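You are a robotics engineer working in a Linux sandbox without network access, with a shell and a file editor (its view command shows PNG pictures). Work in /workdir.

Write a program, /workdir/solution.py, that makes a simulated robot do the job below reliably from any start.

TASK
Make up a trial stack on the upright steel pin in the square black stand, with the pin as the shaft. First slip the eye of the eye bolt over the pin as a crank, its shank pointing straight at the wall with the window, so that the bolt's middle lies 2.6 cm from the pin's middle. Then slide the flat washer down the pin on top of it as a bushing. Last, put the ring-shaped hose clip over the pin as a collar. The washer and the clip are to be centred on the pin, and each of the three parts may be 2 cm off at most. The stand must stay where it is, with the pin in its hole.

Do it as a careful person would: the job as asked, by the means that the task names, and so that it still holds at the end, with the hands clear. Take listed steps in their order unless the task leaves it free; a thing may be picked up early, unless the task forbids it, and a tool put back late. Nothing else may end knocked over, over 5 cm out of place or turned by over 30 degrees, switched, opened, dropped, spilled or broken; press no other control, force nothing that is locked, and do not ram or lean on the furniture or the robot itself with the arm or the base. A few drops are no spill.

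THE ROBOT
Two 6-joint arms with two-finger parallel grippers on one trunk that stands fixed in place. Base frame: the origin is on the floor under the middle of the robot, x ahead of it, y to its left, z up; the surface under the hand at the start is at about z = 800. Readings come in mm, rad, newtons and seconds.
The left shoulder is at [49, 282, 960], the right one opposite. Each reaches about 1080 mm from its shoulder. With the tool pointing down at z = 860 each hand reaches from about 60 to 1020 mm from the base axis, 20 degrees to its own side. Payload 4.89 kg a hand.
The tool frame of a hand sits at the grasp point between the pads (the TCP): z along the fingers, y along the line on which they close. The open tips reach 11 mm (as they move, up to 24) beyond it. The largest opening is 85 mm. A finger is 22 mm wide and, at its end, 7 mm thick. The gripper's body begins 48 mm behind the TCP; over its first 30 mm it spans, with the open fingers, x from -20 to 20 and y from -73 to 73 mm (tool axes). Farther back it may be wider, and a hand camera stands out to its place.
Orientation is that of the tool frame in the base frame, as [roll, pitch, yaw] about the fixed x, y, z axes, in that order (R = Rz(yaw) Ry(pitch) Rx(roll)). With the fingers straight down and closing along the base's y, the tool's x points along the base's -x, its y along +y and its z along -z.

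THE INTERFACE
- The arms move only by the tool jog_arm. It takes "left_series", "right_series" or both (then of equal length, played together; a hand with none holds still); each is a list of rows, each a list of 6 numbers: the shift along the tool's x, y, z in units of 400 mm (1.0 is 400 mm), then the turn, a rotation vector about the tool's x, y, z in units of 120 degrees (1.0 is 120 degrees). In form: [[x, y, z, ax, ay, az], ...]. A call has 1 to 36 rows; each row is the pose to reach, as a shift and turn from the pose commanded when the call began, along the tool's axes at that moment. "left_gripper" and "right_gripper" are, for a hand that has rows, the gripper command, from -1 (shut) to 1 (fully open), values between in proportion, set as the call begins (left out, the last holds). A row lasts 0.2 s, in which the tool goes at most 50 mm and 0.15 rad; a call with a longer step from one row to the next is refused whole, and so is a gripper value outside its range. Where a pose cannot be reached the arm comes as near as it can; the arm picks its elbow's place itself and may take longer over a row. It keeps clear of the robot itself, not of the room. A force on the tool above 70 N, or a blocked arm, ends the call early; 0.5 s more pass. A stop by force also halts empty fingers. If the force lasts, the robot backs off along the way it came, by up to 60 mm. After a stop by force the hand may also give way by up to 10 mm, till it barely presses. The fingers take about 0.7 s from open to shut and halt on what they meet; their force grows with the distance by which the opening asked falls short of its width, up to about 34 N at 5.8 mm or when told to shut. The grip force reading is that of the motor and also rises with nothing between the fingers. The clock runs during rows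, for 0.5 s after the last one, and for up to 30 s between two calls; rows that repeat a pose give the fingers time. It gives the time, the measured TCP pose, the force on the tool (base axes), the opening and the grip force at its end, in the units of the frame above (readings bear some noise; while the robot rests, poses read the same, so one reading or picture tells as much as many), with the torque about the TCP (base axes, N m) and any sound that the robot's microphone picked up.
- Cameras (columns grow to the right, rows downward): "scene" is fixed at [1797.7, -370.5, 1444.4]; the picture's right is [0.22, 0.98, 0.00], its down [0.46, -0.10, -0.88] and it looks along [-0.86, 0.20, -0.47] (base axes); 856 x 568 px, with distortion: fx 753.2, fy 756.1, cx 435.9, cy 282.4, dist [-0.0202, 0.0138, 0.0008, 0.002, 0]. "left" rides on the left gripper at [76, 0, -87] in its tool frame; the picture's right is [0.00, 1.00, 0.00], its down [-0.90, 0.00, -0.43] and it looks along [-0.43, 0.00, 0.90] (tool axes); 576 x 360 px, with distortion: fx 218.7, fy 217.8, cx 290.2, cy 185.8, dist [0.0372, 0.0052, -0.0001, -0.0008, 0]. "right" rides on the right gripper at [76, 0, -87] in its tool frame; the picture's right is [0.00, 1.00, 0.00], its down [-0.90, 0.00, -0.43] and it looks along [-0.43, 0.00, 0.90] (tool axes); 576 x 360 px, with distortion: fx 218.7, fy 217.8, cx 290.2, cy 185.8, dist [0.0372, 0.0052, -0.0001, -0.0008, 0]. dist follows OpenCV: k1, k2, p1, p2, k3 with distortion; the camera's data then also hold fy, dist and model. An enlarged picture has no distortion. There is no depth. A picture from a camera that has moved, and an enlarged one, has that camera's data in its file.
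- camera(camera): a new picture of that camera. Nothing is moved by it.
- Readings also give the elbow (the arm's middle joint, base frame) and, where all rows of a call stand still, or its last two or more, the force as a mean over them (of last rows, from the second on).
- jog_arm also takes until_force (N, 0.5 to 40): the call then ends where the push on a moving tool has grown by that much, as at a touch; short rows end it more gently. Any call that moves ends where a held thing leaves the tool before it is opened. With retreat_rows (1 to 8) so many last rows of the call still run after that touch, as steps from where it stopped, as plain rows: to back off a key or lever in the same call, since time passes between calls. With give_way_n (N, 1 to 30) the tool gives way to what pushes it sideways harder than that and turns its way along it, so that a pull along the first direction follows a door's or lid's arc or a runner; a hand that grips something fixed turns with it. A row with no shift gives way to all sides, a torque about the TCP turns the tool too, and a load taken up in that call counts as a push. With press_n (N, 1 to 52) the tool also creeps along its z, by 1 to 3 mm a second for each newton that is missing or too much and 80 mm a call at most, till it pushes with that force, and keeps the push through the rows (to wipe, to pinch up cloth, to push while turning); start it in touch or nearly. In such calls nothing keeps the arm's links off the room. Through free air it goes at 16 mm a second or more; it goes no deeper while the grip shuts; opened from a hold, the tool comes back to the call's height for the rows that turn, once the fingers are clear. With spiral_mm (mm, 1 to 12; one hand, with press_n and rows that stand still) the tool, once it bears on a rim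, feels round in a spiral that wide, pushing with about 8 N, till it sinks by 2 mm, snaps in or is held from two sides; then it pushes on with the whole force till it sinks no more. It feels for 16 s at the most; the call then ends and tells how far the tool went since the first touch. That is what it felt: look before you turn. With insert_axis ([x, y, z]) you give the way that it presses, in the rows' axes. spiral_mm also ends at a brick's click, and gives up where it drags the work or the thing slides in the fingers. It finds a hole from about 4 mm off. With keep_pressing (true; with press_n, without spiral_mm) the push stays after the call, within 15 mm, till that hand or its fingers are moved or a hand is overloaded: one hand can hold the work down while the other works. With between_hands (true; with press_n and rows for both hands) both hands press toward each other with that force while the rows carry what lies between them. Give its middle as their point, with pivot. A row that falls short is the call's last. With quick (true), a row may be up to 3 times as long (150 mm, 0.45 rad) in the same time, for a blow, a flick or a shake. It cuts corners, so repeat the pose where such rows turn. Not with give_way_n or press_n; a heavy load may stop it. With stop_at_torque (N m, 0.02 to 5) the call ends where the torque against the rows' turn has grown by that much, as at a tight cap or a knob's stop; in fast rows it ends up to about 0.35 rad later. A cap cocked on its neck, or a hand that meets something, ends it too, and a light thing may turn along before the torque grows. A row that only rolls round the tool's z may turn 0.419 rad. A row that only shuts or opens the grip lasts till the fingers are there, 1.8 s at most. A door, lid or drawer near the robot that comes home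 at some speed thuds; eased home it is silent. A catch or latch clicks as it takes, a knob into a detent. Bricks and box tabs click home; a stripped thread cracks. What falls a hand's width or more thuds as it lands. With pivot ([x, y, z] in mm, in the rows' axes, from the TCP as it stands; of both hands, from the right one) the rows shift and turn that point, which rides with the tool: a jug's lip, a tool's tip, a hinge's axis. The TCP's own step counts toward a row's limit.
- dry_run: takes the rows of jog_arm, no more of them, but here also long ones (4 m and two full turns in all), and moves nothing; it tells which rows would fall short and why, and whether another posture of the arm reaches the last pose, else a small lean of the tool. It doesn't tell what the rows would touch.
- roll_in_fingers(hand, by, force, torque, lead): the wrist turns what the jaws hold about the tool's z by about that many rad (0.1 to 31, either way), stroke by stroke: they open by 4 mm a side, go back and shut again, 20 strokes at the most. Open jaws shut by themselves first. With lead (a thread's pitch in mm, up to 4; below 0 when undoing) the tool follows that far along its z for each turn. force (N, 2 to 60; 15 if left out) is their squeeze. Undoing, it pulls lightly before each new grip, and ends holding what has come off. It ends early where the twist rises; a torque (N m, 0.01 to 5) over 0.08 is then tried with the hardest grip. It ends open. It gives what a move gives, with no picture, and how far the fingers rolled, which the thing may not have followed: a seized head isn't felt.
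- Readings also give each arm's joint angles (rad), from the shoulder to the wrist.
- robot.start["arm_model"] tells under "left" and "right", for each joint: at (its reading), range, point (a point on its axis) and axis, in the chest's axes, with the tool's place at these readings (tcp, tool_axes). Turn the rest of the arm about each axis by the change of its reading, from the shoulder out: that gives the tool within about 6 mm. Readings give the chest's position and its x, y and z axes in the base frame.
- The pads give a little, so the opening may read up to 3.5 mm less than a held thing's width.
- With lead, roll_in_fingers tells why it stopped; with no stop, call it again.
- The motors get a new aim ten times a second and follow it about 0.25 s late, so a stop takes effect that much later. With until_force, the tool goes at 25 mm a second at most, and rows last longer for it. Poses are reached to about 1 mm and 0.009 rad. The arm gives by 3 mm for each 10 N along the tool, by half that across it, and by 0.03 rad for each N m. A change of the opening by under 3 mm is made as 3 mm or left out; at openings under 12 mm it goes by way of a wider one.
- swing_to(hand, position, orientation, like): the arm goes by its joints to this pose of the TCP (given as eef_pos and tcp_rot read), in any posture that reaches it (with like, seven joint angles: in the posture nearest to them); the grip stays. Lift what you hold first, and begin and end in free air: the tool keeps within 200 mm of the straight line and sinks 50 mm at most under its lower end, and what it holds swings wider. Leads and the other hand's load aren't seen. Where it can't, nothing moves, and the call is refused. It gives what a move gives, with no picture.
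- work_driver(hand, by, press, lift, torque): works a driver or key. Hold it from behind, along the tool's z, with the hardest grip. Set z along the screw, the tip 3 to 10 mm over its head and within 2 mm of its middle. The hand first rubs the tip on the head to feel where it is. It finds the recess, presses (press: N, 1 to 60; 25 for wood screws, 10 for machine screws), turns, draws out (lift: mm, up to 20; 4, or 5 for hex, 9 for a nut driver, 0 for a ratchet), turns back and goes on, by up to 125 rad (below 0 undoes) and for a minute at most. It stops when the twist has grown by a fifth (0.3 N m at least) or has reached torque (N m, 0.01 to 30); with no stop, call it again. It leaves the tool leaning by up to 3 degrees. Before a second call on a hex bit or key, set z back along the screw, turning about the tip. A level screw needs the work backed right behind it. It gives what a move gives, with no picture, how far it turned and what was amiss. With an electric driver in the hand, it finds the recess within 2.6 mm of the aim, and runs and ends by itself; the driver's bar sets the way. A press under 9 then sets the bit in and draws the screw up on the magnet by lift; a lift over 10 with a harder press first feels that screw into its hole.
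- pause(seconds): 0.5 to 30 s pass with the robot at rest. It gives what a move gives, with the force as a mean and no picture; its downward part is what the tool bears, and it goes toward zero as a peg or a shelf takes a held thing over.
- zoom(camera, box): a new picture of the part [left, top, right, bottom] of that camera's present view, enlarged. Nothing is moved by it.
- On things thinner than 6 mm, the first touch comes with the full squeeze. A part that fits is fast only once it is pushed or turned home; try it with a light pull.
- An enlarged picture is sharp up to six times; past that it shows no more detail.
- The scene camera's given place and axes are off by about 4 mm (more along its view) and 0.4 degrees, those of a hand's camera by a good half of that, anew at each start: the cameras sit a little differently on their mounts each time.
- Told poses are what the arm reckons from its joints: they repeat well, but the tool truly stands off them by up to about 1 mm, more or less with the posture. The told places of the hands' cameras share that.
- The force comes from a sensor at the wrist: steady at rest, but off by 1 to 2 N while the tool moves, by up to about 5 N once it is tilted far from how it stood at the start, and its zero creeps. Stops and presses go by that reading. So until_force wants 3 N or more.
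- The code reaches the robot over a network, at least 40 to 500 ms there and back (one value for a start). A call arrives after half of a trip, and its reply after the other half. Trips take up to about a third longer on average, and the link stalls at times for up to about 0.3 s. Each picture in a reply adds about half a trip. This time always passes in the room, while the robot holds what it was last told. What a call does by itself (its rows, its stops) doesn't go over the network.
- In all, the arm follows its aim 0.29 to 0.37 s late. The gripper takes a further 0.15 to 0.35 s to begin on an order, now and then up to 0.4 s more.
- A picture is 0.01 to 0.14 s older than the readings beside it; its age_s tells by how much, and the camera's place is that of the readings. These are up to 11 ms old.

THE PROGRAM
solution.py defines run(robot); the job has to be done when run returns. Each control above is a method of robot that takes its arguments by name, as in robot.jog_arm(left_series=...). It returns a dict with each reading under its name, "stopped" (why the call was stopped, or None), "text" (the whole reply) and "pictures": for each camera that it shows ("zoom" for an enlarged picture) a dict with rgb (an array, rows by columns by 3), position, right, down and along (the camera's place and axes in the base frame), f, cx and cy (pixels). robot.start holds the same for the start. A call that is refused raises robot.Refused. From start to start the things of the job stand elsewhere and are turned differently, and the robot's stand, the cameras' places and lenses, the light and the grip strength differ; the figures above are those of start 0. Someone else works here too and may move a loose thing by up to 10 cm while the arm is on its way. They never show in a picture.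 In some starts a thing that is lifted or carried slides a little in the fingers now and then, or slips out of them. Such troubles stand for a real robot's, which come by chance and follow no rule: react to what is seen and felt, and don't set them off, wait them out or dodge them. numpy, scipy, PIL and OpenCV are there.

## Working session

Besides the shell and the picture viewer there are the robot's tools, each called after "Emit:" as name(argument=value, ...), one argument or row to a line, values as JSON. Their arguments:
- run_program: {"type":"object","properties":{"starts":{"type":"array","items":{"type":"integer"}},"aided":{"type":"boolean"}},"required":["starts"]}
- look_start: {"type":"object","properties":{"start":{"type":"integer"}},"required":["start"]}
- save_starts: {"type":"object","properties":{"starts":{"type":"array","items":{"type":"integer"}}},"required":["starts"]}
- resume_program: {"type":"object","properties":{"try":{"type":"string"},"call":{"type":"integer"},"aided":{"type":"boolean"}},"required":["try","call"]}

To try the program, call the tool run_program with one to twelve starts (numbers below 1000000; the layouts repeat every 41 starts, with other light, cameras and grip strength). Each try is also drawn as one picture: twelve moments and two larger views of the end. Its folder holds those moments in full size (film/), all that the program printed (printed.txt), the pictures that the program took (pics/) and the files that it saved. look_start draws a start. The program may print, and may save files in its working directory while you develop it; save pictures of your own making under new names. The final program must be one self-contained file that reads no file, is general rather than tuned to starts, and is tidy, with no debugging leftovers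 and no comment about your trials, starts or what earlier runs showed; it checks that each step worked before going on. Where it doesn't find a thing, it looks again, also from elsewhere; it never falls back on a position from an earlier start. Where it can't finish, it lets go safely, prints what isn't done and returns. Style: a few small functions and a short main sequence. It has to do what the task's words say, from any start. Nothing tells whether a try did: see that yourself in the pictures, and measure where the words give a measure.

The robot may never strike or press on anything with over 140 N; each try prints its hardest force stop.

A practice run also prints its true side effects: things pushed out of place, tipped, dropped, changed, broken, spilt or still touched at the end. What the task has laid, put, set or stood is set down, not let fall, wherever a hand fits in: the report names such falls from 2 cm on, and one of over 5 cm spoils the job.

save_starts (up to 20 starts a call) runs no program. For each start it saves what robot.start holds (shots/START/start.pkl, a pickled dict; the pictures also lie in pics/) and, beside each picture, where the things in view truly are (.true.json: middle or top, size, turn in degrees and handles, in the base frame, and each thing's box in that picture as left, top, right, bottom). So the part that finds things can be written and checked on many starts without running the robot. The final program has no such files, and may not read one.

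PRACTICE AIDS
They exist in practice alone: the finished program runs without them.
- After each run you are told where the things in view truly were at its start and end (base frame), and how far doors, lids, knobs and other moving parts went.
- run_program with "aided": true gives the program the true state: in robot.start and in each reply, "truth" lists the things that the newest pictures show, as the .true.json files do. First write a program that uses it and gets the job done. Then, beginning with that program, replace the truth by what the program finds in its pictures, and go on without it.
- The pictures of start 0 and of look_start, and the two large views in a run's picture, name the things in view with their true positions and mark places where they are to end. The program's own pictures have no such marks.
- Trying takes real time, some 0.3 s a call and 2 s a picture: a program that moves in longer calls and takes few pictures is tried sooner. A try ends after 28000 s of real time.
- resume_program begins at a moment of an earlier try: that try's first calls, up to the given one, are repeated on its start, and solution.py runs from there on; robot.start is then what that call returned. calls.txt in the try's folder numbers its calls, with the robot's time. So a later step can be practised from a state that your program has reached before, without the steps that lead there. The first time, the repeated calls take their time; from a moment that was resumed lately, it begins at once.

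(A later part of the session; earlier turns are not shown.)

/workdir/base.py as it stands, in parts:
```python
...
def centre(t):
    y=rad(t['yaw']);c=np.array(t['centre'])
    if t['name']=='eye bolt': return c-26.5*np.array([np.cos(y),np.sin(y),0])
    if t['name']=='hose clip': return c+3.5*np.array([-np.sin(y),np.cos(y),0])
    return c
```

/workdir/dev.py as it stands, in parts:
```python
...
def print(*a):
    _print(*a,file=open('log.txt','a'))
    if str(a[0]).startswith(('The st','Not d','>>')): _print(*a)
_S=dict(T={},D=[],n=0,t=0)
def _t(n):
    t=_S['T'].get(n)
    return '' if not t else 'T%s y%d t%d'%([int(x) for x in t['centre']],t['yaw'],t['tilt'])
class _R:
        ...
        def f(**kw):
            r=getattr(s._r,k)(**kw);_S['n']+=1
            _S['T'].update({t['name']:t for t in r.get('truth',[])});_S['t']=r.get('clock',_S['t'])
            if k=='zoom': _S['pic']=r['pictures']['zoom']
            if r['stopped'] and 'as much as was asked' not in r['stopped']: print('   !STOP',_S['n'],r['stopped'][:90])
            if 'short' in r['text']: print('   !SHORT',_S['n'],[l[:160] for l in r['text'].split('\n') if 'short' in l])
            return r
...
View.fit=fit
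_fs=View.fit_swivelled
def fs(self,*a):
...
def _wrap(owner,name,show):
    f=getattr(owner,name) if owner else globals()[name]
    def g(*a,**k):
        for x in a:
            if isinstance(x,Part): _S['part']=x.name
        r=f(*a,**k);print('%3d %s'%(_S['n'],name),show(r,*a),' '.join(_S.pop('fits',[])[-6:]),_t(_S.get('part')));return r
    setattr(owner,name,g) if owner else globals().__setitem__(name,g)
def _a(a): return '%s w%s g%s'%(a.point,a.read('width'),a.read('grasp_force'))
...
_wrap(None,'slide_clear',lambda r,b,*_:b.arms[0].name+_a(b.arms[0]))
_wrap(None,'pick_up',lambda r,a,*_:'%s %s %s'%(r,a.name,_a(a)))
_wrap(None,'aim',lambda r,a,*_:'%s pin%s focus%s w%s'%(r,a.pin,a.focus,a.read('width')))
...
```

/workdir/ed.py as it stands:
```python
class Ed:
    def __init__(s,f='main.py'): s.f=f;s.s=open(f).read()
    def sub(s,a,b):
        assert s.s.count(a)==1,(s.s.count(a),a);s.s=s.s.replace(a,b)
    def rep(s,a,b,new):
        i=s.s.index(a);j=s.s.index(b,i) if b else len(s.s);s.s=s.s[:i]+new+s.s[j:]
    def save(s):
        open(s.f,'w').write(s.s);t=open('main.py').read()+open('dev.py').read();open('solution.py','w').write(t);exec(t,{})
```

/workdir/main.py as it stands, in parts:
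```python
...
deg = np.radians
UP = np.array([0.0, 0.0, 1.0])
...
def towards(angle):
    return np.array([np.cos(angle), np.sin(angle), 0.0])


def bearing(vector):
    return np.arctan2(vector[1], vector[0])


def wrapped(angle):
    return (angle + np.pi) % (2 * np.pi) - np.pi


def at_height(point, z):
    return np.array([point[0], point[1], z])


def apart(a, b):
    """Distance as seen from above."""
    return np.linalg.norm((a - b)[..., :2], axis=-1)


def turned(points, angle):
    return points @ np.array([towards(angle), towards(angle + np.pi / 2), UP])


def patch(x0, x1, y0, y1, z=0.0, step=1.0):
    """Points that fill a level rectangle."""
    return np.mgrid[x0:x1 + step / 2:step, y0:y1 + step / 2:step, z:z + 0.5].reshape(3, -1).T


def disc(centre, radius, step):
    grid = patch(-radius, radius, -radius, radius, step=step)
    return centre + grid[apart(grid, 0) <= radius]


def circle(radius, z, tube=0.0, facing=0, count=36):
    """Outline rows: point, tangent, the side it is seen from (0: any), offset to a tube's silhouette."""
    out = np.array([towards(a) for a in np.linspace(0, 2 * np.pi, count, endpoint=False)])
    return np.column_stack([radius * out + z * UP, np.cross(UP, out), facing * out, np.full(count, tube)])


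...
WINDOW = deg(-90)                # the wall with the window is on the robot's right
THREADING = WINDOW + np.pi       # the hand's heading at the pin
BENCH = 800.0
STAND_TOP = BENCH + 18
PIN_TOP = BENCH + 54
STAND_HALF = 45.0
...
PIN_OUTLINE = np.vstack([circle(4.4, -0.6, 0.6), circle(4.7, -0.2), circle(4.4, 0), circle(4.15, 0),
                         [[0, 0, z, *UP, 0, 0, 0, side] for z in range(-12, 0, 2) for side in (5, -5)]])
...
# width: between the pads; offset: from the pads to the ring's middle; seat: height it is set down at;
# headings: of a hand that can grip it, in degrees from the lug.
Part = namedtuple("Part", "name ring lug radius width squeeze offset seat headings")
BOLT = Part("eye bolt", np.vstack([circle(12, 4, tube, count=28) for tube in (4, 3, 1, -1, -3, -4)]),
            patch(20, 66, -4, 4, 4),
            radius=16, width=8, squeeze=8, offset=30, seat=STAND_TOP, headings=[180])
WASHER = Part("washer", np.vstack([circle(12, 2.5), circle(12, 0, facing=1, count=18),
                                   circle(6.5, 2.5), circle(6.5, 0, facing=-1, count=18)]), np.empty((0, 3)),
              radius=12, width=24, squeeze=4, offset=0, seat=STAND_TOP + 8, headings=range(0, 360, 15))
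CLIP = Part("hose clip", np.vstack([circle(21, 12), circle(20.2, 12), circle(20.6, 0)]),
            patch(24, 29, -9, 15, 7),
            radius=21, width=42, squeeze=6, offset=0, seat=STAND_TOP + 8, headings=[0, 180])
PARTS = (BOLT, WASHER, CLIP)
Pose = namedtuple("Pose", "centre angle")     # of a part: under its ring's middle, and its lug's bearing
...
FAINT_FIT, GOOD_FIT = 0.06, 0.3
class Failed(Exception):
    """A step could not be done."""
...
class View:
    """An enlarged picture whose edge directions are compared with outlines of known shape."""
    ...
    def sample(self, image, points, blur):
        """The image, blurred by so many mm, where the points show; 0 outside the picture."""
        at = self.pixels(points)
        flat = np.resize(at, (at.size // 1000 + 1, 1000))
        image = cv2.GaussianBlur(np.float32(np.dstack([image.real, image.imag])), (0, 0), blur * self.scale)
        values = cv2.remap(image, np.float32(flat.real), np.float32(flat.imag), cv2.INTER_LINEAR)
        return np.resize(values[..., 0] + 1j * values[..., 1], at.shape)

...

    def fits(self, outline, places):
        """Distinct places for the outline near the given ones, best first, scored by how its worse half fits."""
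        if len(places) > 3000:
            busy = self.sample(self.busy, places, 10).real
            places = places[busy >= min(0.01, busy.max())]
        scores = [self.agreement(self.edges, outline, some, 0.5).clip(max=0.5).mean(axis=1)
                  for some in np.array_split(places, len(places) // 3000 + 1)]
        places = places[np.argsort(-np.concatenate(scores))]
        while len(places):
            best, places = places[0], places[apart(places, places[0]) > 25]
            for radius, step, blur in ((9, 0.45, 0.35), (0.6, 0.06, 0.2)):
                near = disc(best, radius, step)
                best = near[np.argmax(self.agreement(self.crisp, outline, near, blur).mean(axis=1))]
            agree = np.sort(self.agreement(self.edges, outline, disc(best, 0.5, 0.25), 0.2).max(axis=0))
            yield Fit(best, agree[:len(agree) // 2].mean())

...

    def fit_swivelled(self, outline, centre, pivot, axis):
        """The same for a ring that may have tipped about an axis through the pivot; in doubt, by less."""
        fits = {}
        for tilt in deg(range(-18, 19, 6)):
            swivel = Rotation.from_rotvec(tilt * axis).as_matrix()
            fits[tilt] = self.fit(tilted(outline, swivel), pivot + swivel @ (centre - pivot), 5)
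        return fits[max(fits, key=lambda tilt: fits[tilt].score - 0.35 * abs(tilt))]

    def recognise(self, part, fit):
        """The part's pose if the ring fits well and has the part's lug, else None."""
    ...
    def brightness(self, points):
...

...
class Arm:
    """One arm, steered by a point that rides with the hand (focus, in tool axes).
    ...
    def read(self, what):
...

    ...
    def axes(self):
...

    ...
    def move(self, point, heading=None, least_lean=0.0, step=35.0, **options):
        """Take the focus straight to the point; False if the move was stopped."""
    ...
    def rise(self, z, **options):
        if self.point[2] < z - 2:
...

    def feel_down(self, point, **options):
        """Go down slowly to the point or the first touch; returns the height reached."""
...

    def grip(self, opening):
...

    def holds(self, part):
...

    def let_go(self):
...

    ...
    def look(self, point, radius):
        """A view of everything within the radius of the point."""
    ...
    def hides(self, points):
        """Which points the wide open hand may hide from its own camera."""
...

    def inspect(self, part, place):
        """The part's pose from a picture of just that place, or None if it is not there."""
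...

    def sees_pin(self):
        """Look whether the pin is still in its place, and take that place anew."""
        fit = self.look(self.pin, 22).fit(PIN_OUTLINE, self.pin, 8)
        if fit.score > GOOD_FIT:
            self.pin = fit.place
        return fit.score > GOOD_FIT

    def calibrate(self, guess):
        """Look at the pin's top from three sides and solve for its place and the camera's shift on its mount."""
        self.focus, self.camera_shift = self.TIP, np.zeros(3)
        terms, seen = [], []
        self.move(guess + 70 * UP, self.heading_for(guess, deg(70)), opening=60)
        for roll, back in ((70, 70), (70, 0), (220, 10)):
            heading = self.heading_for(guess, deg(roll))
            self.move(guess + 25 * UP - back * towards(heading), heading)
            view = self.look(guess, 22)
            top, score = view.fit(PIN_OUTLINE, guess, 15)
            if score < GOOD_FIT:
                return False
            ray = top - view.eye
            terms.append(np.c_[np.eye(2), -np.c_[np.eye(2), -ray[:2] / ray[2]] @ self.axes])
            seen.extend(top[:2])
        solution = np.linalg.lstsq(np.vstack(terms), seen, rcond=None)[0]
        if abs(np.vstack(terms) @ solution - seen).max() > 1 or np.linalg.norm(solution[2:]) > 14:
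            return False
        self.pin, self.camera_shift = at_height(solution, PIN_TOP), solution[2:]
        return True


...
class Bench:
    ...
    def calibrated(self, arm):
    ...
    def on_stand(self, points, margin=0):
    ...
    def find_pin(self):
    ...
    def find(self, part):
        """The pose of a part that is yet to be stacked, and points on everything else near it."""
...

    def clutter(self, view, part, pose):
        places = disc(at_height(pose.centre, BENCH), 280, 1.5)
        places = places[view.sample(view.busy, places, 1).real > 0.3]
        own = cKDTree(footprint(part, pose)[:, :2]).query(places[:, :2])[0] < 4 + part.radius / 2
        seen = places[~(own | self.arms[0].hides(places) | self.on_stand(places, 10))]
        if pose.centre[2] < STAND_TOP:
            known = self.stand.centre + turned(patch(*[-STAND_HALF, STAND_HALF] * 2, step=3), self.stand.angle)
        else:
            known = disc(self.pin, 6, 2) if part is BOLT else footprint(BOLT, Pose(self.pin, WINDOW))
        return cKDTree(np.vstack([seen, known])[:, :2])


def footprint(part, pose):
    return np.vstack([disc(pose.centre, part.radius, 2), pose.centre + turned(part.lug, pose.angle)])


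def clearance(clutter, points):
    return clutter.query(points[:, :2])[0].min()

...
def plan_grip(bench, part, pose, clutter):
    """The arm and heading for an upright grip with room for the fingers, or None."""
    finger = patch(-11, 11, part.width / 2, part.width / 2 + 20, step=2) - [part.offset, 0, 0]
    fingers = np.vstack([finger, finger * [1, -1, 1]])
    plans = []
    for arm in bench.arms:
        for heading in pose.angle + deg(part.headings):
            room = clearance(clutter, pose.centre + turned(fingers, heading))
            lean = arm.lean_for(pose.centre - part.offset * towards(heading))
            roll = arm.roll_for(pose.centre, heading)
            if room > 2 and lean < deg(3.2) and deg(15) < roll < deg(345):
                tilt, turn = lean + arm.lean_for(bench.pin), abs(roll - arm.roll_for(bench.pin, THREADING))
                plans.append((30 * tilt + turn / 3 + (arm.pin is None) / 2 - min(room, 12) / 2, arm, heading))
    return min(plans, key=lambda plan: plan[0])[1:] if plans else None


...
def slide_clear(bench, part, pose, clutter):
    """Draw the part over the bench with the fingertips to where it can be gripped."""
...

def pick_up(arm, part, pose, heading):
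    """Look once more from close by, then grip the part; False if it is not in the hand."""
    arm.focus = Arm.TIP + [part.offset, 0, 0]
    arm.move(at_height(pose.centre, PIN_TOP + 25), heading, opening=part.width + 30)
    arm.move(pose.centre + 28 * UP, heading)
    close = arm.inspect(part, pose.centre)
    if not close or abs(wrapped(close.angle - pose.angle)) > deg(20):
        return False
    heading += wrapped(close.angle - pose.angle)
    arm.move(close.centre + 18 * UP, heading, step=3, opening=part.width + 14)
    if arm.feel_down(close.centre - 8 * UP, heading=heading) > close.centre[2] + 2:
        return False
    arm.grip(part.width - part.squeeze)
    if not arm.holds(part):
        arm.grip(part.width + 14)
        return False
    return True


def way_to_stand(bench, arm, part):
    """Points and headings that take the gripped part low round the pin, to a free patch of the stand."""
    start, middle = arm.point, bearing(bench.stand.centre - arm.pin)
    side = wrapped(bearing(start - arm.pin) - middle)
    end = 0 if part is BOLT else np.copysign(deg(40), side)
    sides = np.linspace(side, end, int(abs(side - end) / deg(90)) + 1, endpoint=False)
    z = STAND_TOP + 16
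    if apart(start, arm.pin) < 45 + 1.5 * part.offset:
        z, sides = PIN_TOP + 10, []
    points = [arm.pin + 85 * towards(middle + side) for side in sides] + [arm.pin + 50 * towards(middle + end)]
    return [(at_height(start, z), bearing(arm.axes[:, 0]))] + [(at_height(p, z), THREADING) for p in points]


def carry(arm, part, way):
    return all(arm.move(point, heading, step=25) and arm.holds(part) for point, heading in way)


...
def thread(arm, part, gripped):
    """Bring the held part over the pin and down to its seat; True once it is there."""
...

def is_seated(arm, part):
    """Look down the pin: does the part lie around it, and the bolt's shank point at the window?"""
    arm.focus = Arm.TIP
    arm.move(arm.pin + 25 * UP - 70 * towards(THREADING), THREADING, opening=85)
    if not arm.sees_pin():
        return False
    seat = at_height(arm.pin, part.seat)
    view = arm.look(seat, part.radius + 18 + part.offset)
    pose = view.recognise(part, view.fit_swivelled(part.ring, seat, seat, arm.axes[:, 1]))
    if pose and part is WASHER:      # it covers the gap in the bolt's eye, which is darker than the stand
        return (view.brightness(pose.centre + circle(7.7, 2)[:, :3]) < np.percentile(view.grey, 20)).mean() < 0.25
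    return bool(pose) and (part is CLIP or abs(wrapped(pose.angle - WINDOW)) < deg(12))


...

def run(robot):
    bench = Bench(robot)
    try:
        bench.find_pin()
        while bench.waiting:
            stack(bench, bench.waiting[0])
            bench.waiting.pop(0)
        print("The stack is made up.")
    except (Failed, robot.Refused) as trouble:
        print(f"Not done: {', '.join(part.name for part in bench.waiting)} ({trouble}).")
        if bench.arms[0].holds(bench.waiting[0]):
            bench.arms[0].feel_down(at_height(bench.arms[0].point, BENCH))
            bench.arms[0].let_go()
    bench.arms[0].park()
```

```bash
cd /workdir && cat > /tmp/e1.py <<'E'
from ed import Ed
e=Ed()
# pin fit
e.sub('''    def fits(self, outline, places):''','''    def fits(self, outline, places, slack=9):''')
e.sub('''((9, 0.45, 0.35), (0.6, 0.06, 0.2))''','''((slack, 0.45, 0.35), (0.6, 0.06, 0.2))''')
e.sub('''    def fit_swivelled(self''','''    def fit_pin(self, top, radius):
        return next(self.fits(PIN_OUTLINE, disc(top, radius, 0.5), slack=1.35))

    def fit_swivelled(self''')
e.sub('.fit(PIN_OUTLINE, self.pin, 8)','.fit_pin(self.pin, 12)')
e.sub('view.fit(PIN_OUTLINE, guess, 15)','view.fit_pin(guess, 15)')
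# clutter
e.rep('    def clutter(self','def footprint','''    def clutter(self, view, part, pose):
        if pose.centre[2] > BENCH:
            return cKDTree((disc(self.pin, 14, 2) if part is BOLT else footprint(BOLT, Pose(self.pin, WINDOW)))[:, :2])
        places = disc(pose.centre, 280, 1.5)
        places = places[view.sample(view.busy, places, 1).real > 0.3]
        own = cKDTree(footprint(part, pose)[:, :2]).query(places[:, :2])[0] < 4 + part.radius / 2
        seen = places[~(own | self.arms[0].hides(places) | self.on_stand(places, 10))]
        stand = self.stand.centre + turned(patch(*[-STAND_HALF, STAND_HALF] * 2, step=3), self.stand.angle)
        return cKDTree(np.vstack([seen, stand])[:, :2])

    def free_patch(self, part, near):
        """From the pin to the nearest place on the stand that has room for the part and the fingers."""
        middle = bearing(self.stand.centre - self.pin)
        side = wrapped(bearing(near - self.pin) - middle)
        return turned(np.array([part.patch[0], np.copysign(part.patch[1], side), 0]), middle)


''')
e.sub('''# headings: of a hand that can grip it, in degrees from the lug.
Part = namedtuple("Part", "name ring lug radius width squeeze offset seat headings")''','''# headings: of a hand that can grip it, in degrees from the lug;
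# patch: a free place for it on the stand, from the pin toward the stand's middle and to one side.
Part = namedtuple("Part", "name ring lug radius width squeeze offset seat headings patch")''')
e.sub('headings=[180])','headings=[180], patch=(50, 0))')
e.sub('''radius=12, width=24, squeeze=4, offset=0, seat=STAND_TOP + 8, headings=range(0, 360, 15))''','''radius=12, width=24, squeeze=4, offset=0, seat=EYE_TOP, headings=range(0, 360, 15), patch=(38, 32))''')
e.sub('seat=STAND_TOP + 8, headings=[0, 180])','seat=EYE_TOP, headings=[0, 180], patch=(38, 43))')
e.sub('PIN_TOP = BENCH + 54','EYE_TOP = STAND_TOP + 8\nPIN_TOP = BENCH + 54')
e.sub('''    finger = patch(-11, 11, part.width / 2, part.width / 2 + 20, step=2) - [part.offset, 0, 0]''','''    depth = 14 if pose.centre[2] > BENCH else 20
    finger = patch(-11, 11, 0, depth, step=2) + [-part.offset, part.width / 2, 0]''')
e.sub('''def pick_up(arm''','''def nudge_clear(bench, part, pose):
    """With shut fingertips on or in its ring, shift a part that has fallen on the stand to the free patch."""
    arm = bench.calibrated(min(bench.arms, key=lambda arm: apart(pose.centre, arm.base)))
    arm.focus = Arm.TIP
    arm.move(at_height(pose.centre, PIN_TOP + 10), THREADING, opening=70)
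    if close := arm.inspect(part, pose.centre):
        arm.grip(0)
        z = arm.feel_down(close.centre - 4 * UP) + (3 if part is CLIP else -0.3)      # never pressing on the stand
        arm.move(at_height(close.centre, z))
        arm.move(at_height(arm.pin + bench.free_patch(part, close.centre), z), step=4)
        arm.rise(PIN_TOP + 25)


def pick_up(arm''')
e.sub('step=3, opening=part.width + 14)','step=3, opening=part.width + 11)')
e.sub('arm.grip(part.width + 14)','arm.grip(part.width + 11)')
e.rep('def way_to_stand','def carry','''def way_to_stand(bench, arm, part):
    """Points and headings that take the gripped part low round the pin, to just over the free patch."""
    start, middle, end = arm.point, bearing(bench.stand.centre - arm.pin), bench.free_patch(part, arm.point)
    first, last = wrapped(bearing(start - arm.pin) - middle), wrapped(bearing(end) - middle)
    z, sides = STAND_TOP + 16, np.linspace(first, last, int(abs(first - last) / deg(80)) + 1, endpoint=False)
    if apart(start, arm.pin + end) < 20:
        sides = []
    elif apart(start, arm.pin) < 45 + 1.5 * part.offset:
        z, sides = PIN_TOP + 10, []
    points = [arm.pin + 85 * towards(middle + side) for side in sides] + [arm.pin + end]
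    return [(at_height(start, z), bearing(arm.axes[:, 0]))] + [(at_height(p, z), THREADING) for p in points]


''')
e.rep('def is_seated','def run(','''def is_seated(arm, part, back):
    """Look down the pin: does the part lie around it, and the bolt's shank point at the window?"""
    arm.focus = Arm.TIP
    arm.move(arm.pin + 25 * UP - back * towards(THREADING), THREADING, opening=85)
    if not arm.sees_pin():
        return False
    seat = at_height(arm.pin, part.seat)
    view = arm.look(seat, part.radius + 18 + part.offset)
    fit = view.fit_swivelled(part.ring, seat, seat, arm.axes[:, 1])
    pose = view.recognise(part, fit)
    if pose and part is BOLT:
        return fit.score > CLEAR_FIT and abs(wrapped(pose.angle - WINDOW)) < deg(12)
    if pose and part is WASHER:      # it covers the gap in the bolt's eye, which is darker than the stand
        return (view.brightness(pose.centre + circle(7.7, 2)[:, :3]) < np.percentile(view.grey, 20)).mean() < 0.25
    return bool(pose)


def put_on_pin(bench, arm, part):
    """Thread the gripped part, or else lay it down; True if it is then seen on the pin."""
    gripped, way = arm.axes, way_to_stand(bench, arm, part)
    balked = not (carry(arm, part, way) and thread(arm, part, gripped)) and arm.holds(part)
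    if balked:
        arm.feel_down(at_height(arm.point, BENCH - 5))
    bench.last_seen[part.name] = arm.point
    arm.let_go()
    if not balked and (is_seated(arm, part, 70) or is_seated(arm, part, 85)):
        return True
    if not arm.sees_pin():
        bench.find_pin()
    return False


def stack(bench, part):
    misses = 0
    for _ in range(12):
        pose, clutter = bench.find(part)
        plan = misses < 2 and plan_grip(bench, part, pose, clutter)
        if not plan:
            misses = 0
            if pose.centre[2] > BENCH:
                nudge_clear(bench, part, pose)
            else:
                slide_clear(bench, part, pose, clutter)
        elif not pick_up(bench.calibrated(plan[0]), part, pose, plan[1]):
            misses += 1
        elif put_on_pin(bench, plan[0], part):
            return
    raise Failed(f"the {part.name} could not be put on the pin")


''')
d=open('dev.py').read()
if 'nudge_clear' not in d:
    d=d.replace("_wrap(None,'pick_up'","_wrap(None,'nudge_clear',lambda r,b,*_:b.arms[0].name+_a(b.arms[0])+_t('dowel pin'))\n_wrap(None,'pick_up'")
    d=d.replace("_fs=View.fit_swivelled","_fp=View.fit_pin\ndef fp(self,*a):\n    f=_fp(self,*a);_S.setdefault('fits',[]).append('%.2f'%f.score);return f\nView.fit_pin=fp\n_fs=View.fit_swivelled")
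    open('dev.py','w').write(d)
e.save()
E
python3 /tmp/e1.py 2>&1 || PYTHONPATH=. python3 /tmp/e1.py; grep -n "def way_to_stand" -A14 main.py
```

```text
571:def way_to_stand(bench, arm, part):
572-    """Points and headings that take the gripped part low round the pin, to just over the free patch."""
573-    start, middle, end = arm.point, bearing(bench.stand.centre - arm.pin), bench.free_patch(part, arm.point)
574-    first, last = wrapped(bearing(start - arm.pin) - middle), wrapped(bearing(end) - middle)
575-    z, sides = STAND_TOP + 16, np.linspace(first, last, int(abs(first - last) / deg(80)) + 1, endpoint=False)
576-    if apart(start, arm.pin + end) < 20:
577-        sides = []
578-    elif apart(start, arm.pin) < 45 + 1.5 * part.offset:
579-        z, sides = PIN_TOP + 10, []
580-    points = [arm.pin + 85 * towards(middle + side) for side in sides] + [arm.pin + end]
581-    return [(at_height(start, z), bearing(arm.axes[:, 0]))] + [(at_height(p, z), THREADING) for p in points]
582-
583-
584-def carry(arm, part, way):
585-    return all(arm.move(point, heading, step=25) and arm.holds(part) for point, heading in way)
```

```bash
cd /workdir && cat > /tmp/e2.py <<'E'
from ed import Ed
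e=Ed()
e.sub('FAINT_FIT, GOOD_FIT = 0.06, 0.3','FAINT_FIT, GOOD_FIT, CLEAR_FIT = 0.06, 0.3, 0.55')
e.rep('    if close := arm.inspect(part, pose.centre):','def pick_up','''    close = arm.inspect(part, pose.centre)
    if not close:
        return
    arm.grip(0)
    z = arm.feel_down(close.centre - 4 * UP) + (3 if part is CLIP else -0.3)      # the stand itself is not rubbed
    if z < STAND_TOP + 10:
        arm.move(at_height(close.centre, z))
        arm.move(at_height(arm.pin + bench.free_patch(part, close.centre), z), step=4)


''')
e.rep('def way_to_stand','def carry','''def way_to_stand(bench, arm, part):
    """Points and headings that take the gripped part low round the pin, to just over the free patch."""
    start, heading = arm.point, bearing(arm.axes[:, 0])
    middle, end = bearing(bench.stand.centre - arm.pin), arm.pin + bench.free_patch(part, start)
    first, last = (wrapped(bearing(point - arm.pin) - middle) for point in (start, end))
    z, sides = STAND_TOP + 16, np.linspace(first, last, int(abs(first - last) / deg(80)) + 1, endpoint=False)
    if apart(start, end) + part.offset * abs(wrapped(heading - THREADING)) < 20:
        sides = []
    elif apart(start, arm.pin) < 45 + 1.5 * part.offset:
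        z, sides = PIN_TOP + 10, []
    points = [arm.pin + 85 * towards(middle + side) for side in sides] + [end]
    return [(at_height(start, z), heading)] + [(at_height(point, z), THREADING) for point in points]


''')
e.save()
E
PYTHONPATH=. python3 /tmp/e2.py; cat > inj.py <<'E'

# ======== dev: forced loss of the part near the pin, to test the recovery
_carry=carry;_done=[];_rng=np.random.default_rng()
def carry(arm,part,way):
    if sys._getframe(1).f_code.co_name=='thread' and _done.count(part.name)<(1 if part is BOLT else 2):
        u=_rng.uniform(.15,.55) if part.name in _done else _rng.choice([-1,0]) if part is not BOLT else _rng.choice([-1,0,_rng.uniform(.1,1),_rng.uniform(.85,1)])
        _done.append(part.name)
        if u>=0: _carry(arm,part,[way[0],(way[0][0]*(1-u)+way[1][0]*u,way[0][1])])
        arm.grip(part.width+9);arm.grip(part.width-part.squeeze);arm.look(arm.pin,80)
        print('>> drop',part.name,'%.2f'%u,arm.pin[:2],_t(part.name))
        return False
    return _carry(arm,part,way)
E
cat main.py dev.py inj.py > solution.py
```

```text
Traceback (most recent call last):
  File "/tmp/e2.py", line 30, in <module>
    e.save()
    ~~~~~~^^
  File "/workdir/ed.py", line 8, in save
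    open(s.f,'w').write(s.s);t=open('main.py').read()+open('dev.py').read();open('solution.py','w').write(t);exec(t,{})
                                                                                                             ~~~~^^^^^^
  File "<string>", line 8, in <module>
ModuleNotFoundError: No module named 'cv2'
```

Emit:
run_program(
  starts=[3,10,11,13,15,16],
  aided=true,
)

```text
start 3: the program ran to its end; ended at 466 s after 273 calls; force stops 0; side effects: none; picture: runs/015_start3/film.png
truly, at the start (base frame, mm): eye bolt middle [798.0, -224.0, 804.0], turned -90.0 degrees; white bench top [845.0, -200.0, 800.0], turned -90.0 degrees; washer middle [615.0, -60.0, 801.0], turned 63.0 degrees; hose clip middle [894.0, 182.0, 806.0], turned -53.0 degrees; dowel pin middle [763.0, 26.0, 829.0], turned -135.0 degrees; pin stand middle [763.0, -11.0, 809.0], turned -135.0 degrees
truly, at the end (base frame, mm): eye bolt middle [771.0, -7.0, 822.0], turned -89.0 degrees; white bench top [845.0, -200.0, 800.0], turned -90.0 degrees; washer middle [769.0, 21.0, 827.0], turned 18.0 degrees; hose clip middle [769.0, 16.0, 829.0], turned 0.0 degrees
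truly, parts that move: pendant reverse key slides from 0 (shut) to 2 (open) mm: -0 at the start, -0 to -0 on the way, -0 at the end
>> drop eye bolt 0.99 [761.3  25.4] T[764, -2, 822] y-93 t0
>> drop washer -1.00 [761.4  25.9] T[730, -14, 819] y65 t0
>> drop washer 0.47 [762.3  23.5] T[745, 2, 819] y-52 t0
>> drop hose clip -1.00 [762.8  21.6] T[809, -20, 824] y3 t2
>> drop hose clip 0.54 [770.3  20.3] T[792, 0, 830] y7 t14
The stack is made up.

start 10: the program ran to its end; ended at 570 s after 315 calls; force stops 0; side effects: none; picture: runs/015_start10/film.png
truly, at the start (base frame, mm): eye bolt middle [928.0, -146.0, 804.0], turned -90.0 degrees; white bench top [895.0, -200.0, 800.0], turned -90.0 degrees; washer middle [634.0, -34.0, 801.0], turned -88.0 degrees; hose clip middle [850.0, 106.0, 806.0], turned -23.0 degrees; dowel pin middle [813.0, 26.0, 829.0], turned -135.0 degrees; pin stand middle [813.0, -11.0, 809.0], turned -135.0 degrees; usb stick middle [1045.0, -305.0, 804.0], turned -87.0 degrees
truly, at the end (base frame, mm): eye bolt middle [817.0, -13.0, 822.0], turned -92.0 degrees; white bench top [895.0, -200.0, 800.0], turned -90.0 degrees; washer middle [817.0, 16.0, 827.0], turned -169.0 degrees; hose clip middle [874.0, -28.0, 816.0], turned 17.0 degrees
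truly, parts that move: bench scale tare button slides from 0 (shut) to 2 (open) mm: -0 at the start, -0 to -0 on the way, -0 at the end
>> drop eye bolt 0.96 [812.9  26.5] T[813, -3, 822] y-92 t0
>> drop washer 0.00 [813.7  25.9] T[782, -11, 819] y-138 t0
>> drop washer 0.53 [814.6  21.4] T[799, 7, 824] y116 t25
>> drop hose clip -1.00 [816.   15.5] T[874, -28, 816] y17 t40
Not done: hose clip (the hose clip is not to be seen).

start 11: the program ran to its end; ended at 568 s after 345 calls; force stops 0; side effects: none; picture: runs/015_start11/film.png
truly, at the start (base frame, mm): eye bolt middle [864.0, -181.0, 804.0], turned -90.0 degrees; white bench top [845.0, -200.0, 800.0], turned -90.0 degrees; washer middle [636.0, 9.0, 801.0], turned 70.0 degrees; hose clip middle [977.0, 110.0, 806.0], turned -58.0 degrees; dowel pin middle [763.0, 26.0, 829.0], turned -135.0 degrees
truly, at the end (base frame, mm): eye bolt middle [768.0, -5.0, 822.0], turned -88.0 degrees; white bench top [845.0, -200.0, 800.0], turned -90.0 degrees; washer middle [767.0, 23.0, 827.0], turned 78.0 degrees; hose clip middle [768.0, 19.0, 829.0], turned 2.0 degrees
>> drop eye bolt 0.00 [761.1  27.2] T[768, -50, 822] y-88 t0
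>> drop washer -1.00 [762.2  27.3] T[730, -13, 819] y76 t0
>> drop washer 0.16 [762.4  25.9] T[735, -7, 819] y-29 t0
>> drop hose clip -1.00 [765.1  21.8] T[810, -21, 824] y5 t2
>> drop hose clip 0.41 [767.3  21.4] T[787, -1, 830] y10 t13
The stack is made up.

start 13: the program ran to its end; ended at 517 s after 349 calls; force stops 0; side effects: none; picture: runs/015_start13/film.png
truly, at the start (base frame, mm): eye bolt middle [996.0, -252.0, 804.0], turned -90.0 degrees; white bench top [895.0, -250.0, 800.0], turned -90.0 degrees; washer middle [678.0, -186.0, 801.0], turned 37.0 degrees; hose clip middle [968.0, 5.0, 806.0], turned 23.0 degrees; pin stand middle [813.0, -61.0, 809.0], turned -135.0 degrees; dowel pin middle [813.0, -24.0, 829.0], turned -135.0 degrees
truly, at the end (base frame, mm): eye bolt middle [825.0, -49.0, 822.0], turned -90.0 degrees; white bench top [895.0, -250.0, 800.0], turned -90.0 degrees; washer middle [825.0, -23.0, 827.0], turned -165.0 degrees; hose clip middle [827.0, -28.0, 829.0], turned 6.0 degrees
truly, parts that move: pendant power key slides from 0 (shut) to 2 (open) mm: -0 at the start, -0 to -0 on the way, -0 at the end; pendant reverse key slides from 0 (shut) to 2 (open) mm: -0 at the start, -0 to -0 on the way, -0 at the end
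>> drop eye bolt -1.00 [815.4 -25.1] T[816, -102, 822] y-92 t0
>> drop washer -1.00 [815.  -25.1] T[783, -62, 819] y43 t0
>> drop washer 0.35 [815.3 -24.2] T[797, -54, 819] y-54 t0
>> drop hose clip -1.00 [814.  -23.3] T[859, -66, 824] y11 t3
>> drop hose clip 0.21 [821.3 -22.6] T[852, -54, 824] y16 t0
The stack is made up.

start 15: the program ran to its end; ended at 262 s after 185 calls; force stops 0; side effects: eye bolt was dropped, not set down; picture: runs/015_start15/film.png
truly, at the start (base frame, mm): eye bolt middle [902.0, -291.0, 804.0], turned -90.0 degrees; white bench top [895.0, -250.0, 800.0], turned -90.0 degrees; washer middle [720.0, -167.0, 801.0], turned -163.0 degrees; hose clip middle [947.0, 15.0, 806.0], turned -92.0 degrees; dowel pin middle [813.0, -24.0, 829.0], turned -135.0 degrees
truly, at the end (base frame, mm): eye bolt middle [810.0, -48.0, 822.0], turned -98.0 degrees; white bench top [895.0, -250.0, 800.0], turned -90.0 degrees; washer middle [774.0, -91.0, 812.0], turned 163.0 degrees; hose clip middle [947.0, 15.0, 806.0], turned -92.0 degrees
truly, parts that move: bench scale tare button slides from 0 (shut) to 2 (open) mm: -0 at the start, -0 to -0 on the way, -0 at the end
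>> drop eye bolt 0.86 [813.6 -23. ] T[810, -48, 822] y-98 t0
Not done: washer, hose clip (the washer is not to be seen).

start 16: the program ran to its end; ended at 557 s after 337 calls; force stops 0; side effects: none; picture: runs/015_start16/film.png
truly, at the start (base frame, mm): eye bolt middle [974.0, -202.0, 804.0], turned -90.0 degrees; white bench top [945.0, -200.0, 800.0], turned -90.0 degrees; washer middle [764.0, -199.0, 801.0], turned 179.0 degrees; hose clip middle [981.0, 159.0, 806.0], turned -42.0 degrees
truly, at the end (base frame, mm): eye bolt middle [858.0, -1.0, 822.0], turned -90.0 degrees; white bench top [945.0, -200.0, 800.0], turned -90.0 degrees; washer middle [859.0, 26.0, 827.0], turned -22.0 degrees; hose clip middle [901.0, -13.0, 824.0], turned 5.0 degrees
truly, parts that move: bench scale tare button slides from 0 (shut) to 2 (open) mm: -0 at the start, -0 to -0 on the way, -0 at the end
>> drop eye bolt 0.00 [861.1  25.4] T[865, -51, 822] y-93 t0
>> drop washer -1.00 [855.4  25.6] T[824, -13, 819] y-164 t0
>> drop washer 0.19 [857.3  25.9] T[831, -4, 819] y-97 t0
>> drop hose clip -1.00 [856.6  25. ] T[901, -13, 824] y3 t0
Not done: hose clip (the hose clip could not be put on the pin).
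```

```bash
cd /workdir && f(){ echo == $1; sed -E 's/ +/ /g; s/\[ /[/g' runs/015_start$1/log.txt | cut -c1-150 | sed -n "$2"; }; f 15 '5,30p'; f 16 '4,12p;28,46p'; f 10 '10,28p'; f 13 '28,38p'
```

```text
== 15
>> drop eye bolt 0.86 [813.6 -23. ] T[810, -48, 822] y-98 t0
 39 thread False [813.3 -30. 865.3] w0.0 g25.7 T[810, -48, 822] y-98 t0
 44 is_seated True 0.69 0.76@12 T[810, -48, 822] y-98 t0
 55 find washer [720.2 -166.1 800. ] 0 0.13 0.11 0.89 0.78 T[720, -167, 801] y-163 t0
 61 pick_up True right [721. -165.9 799.2] w23.3 g11.7 0.65 T[722, -167, 801] y-164 t0
 !STOP 63 stopped in row 4 (right hand): the held thing left the tool; the commanded pose is now the
 68 is_seated False 0.69 0.76@-6 T[735, -146, 801] y-164 t0
 71 is_seated False 0.77 0.70@-18 T[735, -146, 801] y-164 t0
 76 find washer [735.3 -145. 800. ] 0 0.77 0.72 T[735, -146, 801] y-164 t0
 82 pick_up True right [736.5 -144.6 799.4] w23.3 g12.3 0.66 T[737, -146, 801] y-164 t0
 !STOP 84 stopped in row 3 (right hand): the held thing left the tool; the commanded pose is now the
 89 is_seated False 0.67 0.71@-18 T[774, -91, 812] y163 t68
 92 is_seated False 0.77 0.78@-18 T[774, -91, 812] y163 t68
105 find washer [777.5 -87.8 800. ] 0 0.76 0.20 0.62 0.11 T[774, -91, 812] y163 t68
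105 plan_slide right [673.5 -269.8] 10 T[774, -91, 812] y163 t68
108 slide_clear right[778.2 -87.1 827.1] w48.7 g0.1 -0.01 T[774, -91, 812] y163 t68
120 find washer [777.2 -87.8 800. ] 0 0.22 0.59 0.21 T[774, -91, 812] y163 t68
120 plan_slide right [660.2 -269.8] 10 T[774, -91, 812] y163 t68
123 slide_clear right[777.5 -88.1 827.9] w48.7 g0.1 -0.00 T[774, -91, 812] y163 t68
135 find washer [777.2 -87.6 800. ] 0 0.13 0.59 0.21 T[774, -91, 812] y163 t68
135 plan_slide right [673.2 -269.6] 10 T[774, -91, 812] y163 t68
138 slide_clear right[776.8 -87.5 828.1] w48.7 g0.1 -0.11 T[774, -91, 812] y163 t68
Not done: washer, hose clip (the washer is not to be seen).
cpu 29
== 16
 35 find eye bolt [972. -176.5 800. ] 268 0.65 0.66 T[974, -202, 804] y-90 t0
 35 plan_slide right [907. -202.5] -1 T[974, -202, 804] y-90 t0
 38 slide_clear right[971.2 -177.4 828.3] w57.2 g0.1 0.04 T[886, -209, 804] y-135 t0
 45 find eye bolt [903.6 -191. 800. ] 227 0.62 0.65 T[886, -209, 804] y-135 t0
 51 pick_up True right [903.5 -190. 800.4] w7.6 g21.6 0.55 T[885, -208, 804] y-135 t0
 56 aim True pin[861.1 25.4 854. ] focus[31.2 -1.7 24. ] w7.6 0.69 0.63@0 T[861, -50, 838] y-90 t0
>> drop eye bolt 0.00 [861.1 25.4] T[865, -51, 822] y-93 t0
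 61 thread False [861. -24. 865.4] w0.0 g17.0 T[865, -51, 822] y-93 t0
 66 is_seated False 0.66 0.02@-6 T[865, -51, 822] y-93 t0
143 pick_up True left [823.3 -13.7 817.5] w23.2 g8.4 0.88 T[824, -14, 819] y-166 t0
147 aim True pin[857.3 25.9 854. ] focus[0.4 -0.5 24. ] w23.2 0.68 0.74@0 T[824, -11, 836] y-106 t0
>> drop washer 0.19 [857.3 25.9] T[831, -4, 819] y-97 t0
152 thread False [830.7 -4.8 858.8] w20.0 g0.1 T[831, -4, 819] y-97 t0
157 is_seated False 0.78 0.75@-18 T[831, -4, 819] y-97 t0
160 is_seated False 0.77 0.78@18 T[831, -4, 819] y-97 t0
166 find washer [830.5 -5. 818. ] 0 0.76 0.94 T[831, -4, 819] y-97 t0
173 pick_up True left [829.8 -4.1 817.8] w23.6 g9.9 0.85 T[831, -4, 819] y-97 t0
177 aim True pin[857.2 25.3 854. ] focus[-0.4 -0.5 24. ] w23.6 0.68 0.76@0 T[824, -12, 835] y-22 t0
181 thread True [857.6 25.3 825.7] w23.6 g10.1 T[858, 26, 827] y-22 t0
186 is_seated True 0.75 0.52@-12 T[858, 26, 827] y-22 t0
194 find hose clip [983.7 162. 800. ] 233 0.75 0.85 T[981, 159, 806] y-42 t0
194 plan_slide left [931.7 175. ] 23 T[981, 159, 806] y-42 t0
203 slide_clear left[953. 164.3 797.7] w48.4 g0.0 0.84 T[938, 166, 806] y-38 t0
207 find hose clip [940.3 168.9 800. ] 227 0.82 T[938, 166, 806] y-38 t0
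214 pick_up True left [940.3 169.8 798.4] w42.0 g18.2 0.65 T[937, 166, 806] y-37 t0
220 aim True pin[856.6 25. 854. ] focus[-0.8 -0.4 24. ] w42.0 0.82 0.52@-6 T[899, -15, 842] y0 t7
>> drop hose clip -1.00 [856.6 25. ] T[901, -13, 824] y3 t0
223 thread False [899.5 -12.2 834.3] w36.0 g0.1 T[901, -13, 824] y3 t0
== 10
 !STOP 78 stopped in row 10 (right hand): the held thing left the tool; the commanded pose is now th
 83 is_seated False 0.73 0.80@-18 T[702, -9, 801] y-133 t0
 86 is_seated False 0.73 0.73@12 T[702, -9, 801] y-133 t0
 91 find washer [701.7 -9.5 800. ] 0 0.74 0.83 T[702, -9, 801] y-133 t0
 97 pick_up True right [702. -9.1 799. ] w23.2 g12.9 0.73 T[702, -9, 801] y-134 t0
102 aim True pin[813.7 25.9 854. ] focus[-0.5 -0.3 24. ] w23.2 0.69 0.74@0 T[781, -12, 836] y-134 t1
>> drop washer 0.00 [813.7 25.9] T[782, -11, 819] y-138 t0
107 thread False [781.2 -11.5 859.1] w19.6 g0.0 T[782, -11, 819] y-138 t0
112 is_seated False 0.74 0.79@-18 T[782, -11, 819] y-138 t0
115 is_seated False 0.72 0.67@-18 T[782, -11, 819] y-138 t0
120 find washer [780.9 -11.3 818. ] 0 0.74 0.95 T[782, -11, 819] y-138 t0
127 pick_up True right [781.3 -9.8 816.8] w24.0 g14.9 0.82 T[781, -9, 819] y-139 t0
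131 aim True pin[814.6 21.4 854. ] focus[-0.5 -0.4 24. ] w24.0 0.71 0.77@0 T[781, -12, 836] y117 t1
>> drop washer 0.53 [814.6 21.4] T[799, 7, 824] y116 t25
136 thread False [798.7 5.4 858.8] w20.0 g0.0 T[799, 7, 824] y116 t25
141 is_seated False 0.74 0.76@-18 T[799, 7, 824] y116 t25
144 is_seated False 0.76 0.78@18 T[799, 7, 824] y116 t25
149 find washer [798.7 6.9 818. ] 0 0.74 0.91 T[799, 7, 824] y116 t25
157 calibrate left True [814.3 20.7 854. ] 0.67 0.81 0.69 T[799, 7, 824] y116 t25
== 13
135 thread False [794.8 -48.8 859.1] w20.5 g0.1 T[797, -54, 819] y-54 t0
140 is_seated False 0.69 0.52@-18 T[797, -54, 819] y-54 t0
143 is_seated False 0.75 0.74@18 T[797, -54, 819] y-54 t0
148 find washer [799.7 -55. 818. ] 0 0.74 0.92 T[797, -54, 819] y-54 t0
154 nudge_clear right[782.2 -62.4 821.3] w0.0 g18.6T[813, -24, 829] y-135 t0 0.83 T[791, -58, 819] y-55 t0
158 find washer [793.6 -58.2 818. ] 0 0.93 T[791, -58, 819] y-55 t0
164 nudge_clear right[782.4 -62.7 821.5] w0.0 g12.5T[813, -24, 829] y-135 t0 0.82 T[785, -60, 819] y-56 t0
168 find washer [787.8 -60.6 818. ] 0 0.93 T[785, -60, 819] y-56 t0
175 pick_up True right [786.9 -60.6 818.7] w23.0 g11.2 0.80 T[785, -60, 819] y-61 t0
179 aim True pin[814.9 -24.4 854. ] focus[1.6 1.9 24. ] w23.0 0.65 0.65@6 T[783, -61, 835] y-166 t0
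183 thread True [815. -24.8 826.7] w23.0 g11.0 T[813, -25, 827] y-166 t0
```

```bash
cd /workdir && for f in runs/01[1-5]*/log.txt; do awk -v F=$f '/find /{p=$3} /pick_up True/{n=$1; match($0,/T\[[^]]*\]/); s=substr($0,RSTART,RLENGTH); k++} /left the tool/{w=1; m=$2; r=$6} w&&/is_seated/{match($0,/T\[.*/); print substr(F,6,11),p,"call+" m-n,"row",r,s,substr($0,RSTART); w=0}' $f; done; cat runs/01[1-5]*/log.txt | grep -c "pick_up True"; f(){ echo == $1; sed -E 's/ +/ /g; s/\[ /[/g' runs/015_start$1/log.txt | cut -c1-150 | sed -n "$2"; }; f 16 '47,56p'; f 10 '28,36p'; f 3 '36,60p'
```

```text
013_start14 eye call+1 row 3 T[876, 99, 804] T[887, 62, 804] y-100 t180
013_start14 washer call+2 row 7 T[866, -182, 801] T[851, -94, 801] y-83 t0
013_start14 hose call+1 row 2 T[936, 151, 806] T[923, 153, 806] y98 t0
013_start2/ hose call+1 row 2 T[923, 124, 806] T[938, 127, 806] y-72 t0
013_start9/ hose call+2 row 7 T[927, 140, 806] T[942, 114, 806] y-92 t0
013_start9/ hose call+2 row 1 T[923, 136, 806] T[945, 136, 806] y-53 t0
014_start11 washer call+2 row 4 T[742, -29, 819] T[742, -35, 819] y-140 t180
014_start11 hose call+1 row 2 T[919, 117, 806] T[931, 131, 806] y-35 t0
014_start18 washer call+2 row 3 T[706, 2, 801] T[720, 5, 801] y-6 t0
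014_start19 eye call+3 row 2 T[915, -146, 804] T[829, -64, 822] y-92 t0
014_start19 washer call+2 row 3 T[698, -57, 801] T[719, -43, 801] y-107 t0
015_start10 washer call+2 row 10 T[634, -33, 801] T[702, -9, 801] y-133 t0
015_start10 washer call+1 row 1 T[788, -7, 819] T[788, -4, 819] y113 t0
015_start11 washer call+5 row 1 T[735, -4, 819] T[740, -11, 819] y-116 t0
015_start11 washer call+2 row 9 T[737, -10, 819] T[734, -8, 819] y171 t0
015_start15 washer call+2 row 4 T[722, -167, 801] T[735, -146, 801] y-164 t0
015_start15 washer call+2 row 3 T[737, -146, 801] T[774, -91, 812] y163 t68
115
== 16
228 is_seated False 0.77 -0.02@-18 T[901, -13, 824] y3 t0
231 is_seated False 0.72 0.01@-18 T[901, -13, 824] y3 t0
237 find hose clip [901.4 -9.5 818. ] 274 0.67 0.84 T[901, -13, 824] y3 t0
244 nudge_clear right[898.5 -11.8 821.9] w0.0 g14.7T[857, 26, 829] y-135 t0 0.37 T[901, -13, 824] y3 t0
248 find hose clip [899.4 -9.8 818. ] 275 0.74 T[901, -13, 824] y3 t0
254 nudge_clear right[897.9 -12.5 820.9] w0.0 g17.0T[857, 26, 829] y-135 t0 0.44 T[901, -13, 824] y3 t0
258 find hose clip [899.3 -9.7 818. ] 275 0.76 T[901, -13, 824] y3 t0
264 nudge_clear right[898.7 -12.4 821.6] w0.0 g16.6T[858, 26, 829] y-135 t0 0.44 T[902, -13, 824] y3 t0
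268 find hose clip [899.5 -9.5 818. ] 275 0.77 T[902, -13, 824] y3 t0
274 nudge_clear right[898.4 -12.6 821.6] w0.0 g14.9T[858, 26, 829] y-135 t0 0.43 T[902, -13, 824] y3 t0
== 10
157 calibrate left True [814.3 20.7 854. ] 0.67 0.81 0.69 T[799, 7, 824] y116 t25
161 nudge_clear left[798.3 4.7 828.6] w0.0 g26.7T[815, 21, 829] y-135 t0 0.40 T[797, 5, 825] y112 t14
166 find washer [796.6 2.5 818. ] 0 0.81 T[797, 5, 823] y114 t22
173 nudge_clear left[782.7 -17.2 827.5] w0.0 g21.9T[815, 21, 829] y-135 t0 0.54 T[797, 5, 823] y113 t21
178 find washer [796.6 2.7 818. ] 0 0.82 T[797, 5, 823] y113 t21
185 nudge_clear left[781.7 -17. 826.5] w0.0 g26.8T[815, 21, 829] y-135 t0 0.57 T[793, 2, 819] y111 t0
190 find washer [792.9 0.5 818. ] 0 0.95 T[793, 2, 819] y111 t0
197 nudge_clear left[781.7 -17. 820.7] w0.0 g22.7T[815, 21, 829] y-135 t0 0.86 T[788, -7, 819] y111 t0
202 find washer [788.2 -8.2 818. ] 0 0.94 T[788, -7, 819] y111 t0
== 3
186 thread False [805.4 -18.1 833.6] w35.9 g0.0 T[809, -20, 824] y3 t2
191 is_seated False 0.72 0.00@-18 T[809, -20, 824] y3 t2
194 is_seated False 0.75 0.00@-18 T[809, -20, 824] y3 t2
200 find hose clip [807.5 -15.2 818. ] 274 0.77 0.83 T[809, -20, 824] y3 t2
207 pick_up True left [807.8 -14.8 816.4] w40.2 g13.9 0.58 T[808, -22, 824] y12 t1
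211 aim True pin[770.3 20.3 854. ] focus[-2.3 -0.9 24. ] w40.2 0.73 0.33@-6 T[807, -23, 842] y19 t1
>> drop hose clip 0.54 [770.3 20.3] T[792, 0, 830] y7 t14
216 thread False [787. 3. 864.7] w36.3 g0.0 T[792, 0, 830] y7 t14
221 is_seated False 0.73 -0.00@-18 T[792, 0, 830] y7 t14
224 is_seated False 0.75 -0.01@-18 T[792, 0, 830] y7 t14
230 find hose clip [790.3 4.6 818. ] 280 0.74 0.52 T[792, 0, 830] y7 t14
233 nudge_clear left[790. 5.2 864.3] w70.6 g0.0T[771, 20, 829] y-133 t0 0.29 T[792, 0, 830] y7 t14
238 find hose clip [790.4 4.6 818. ] 279 0.56 T[792, 0, 830] y7 t14
245 nudge_clear left[812.1 -17.5 826.3] w0.0 g24.1T[771, 20, 829] y-133 t0 0.32 T[811, -16, 824] y-8 t0
250 find hose clip [810.8 -11.8 818. ] 264 0.76 T[811, -16, 824] y-8 t0
257 pick_up True right [810.8 -10.7 815.9] w42.1 g17.4 0.41 T[810, -17, 824] y-8 t0
261 aim True pin[769.4 20.4 854. ] focus[0. 0. 24.] w42.1 0.68 0.25@-6 T[805, -21, 842] y1 t1
265 thread True [769.1 20.3 823.5] w42.1 g17.6 T[769, 14, 832] y1 t1
270 is_seated True 0.62 0.60@0 T[769, 16, 829] y0 t11
The stack is made up.
cpu 24
```

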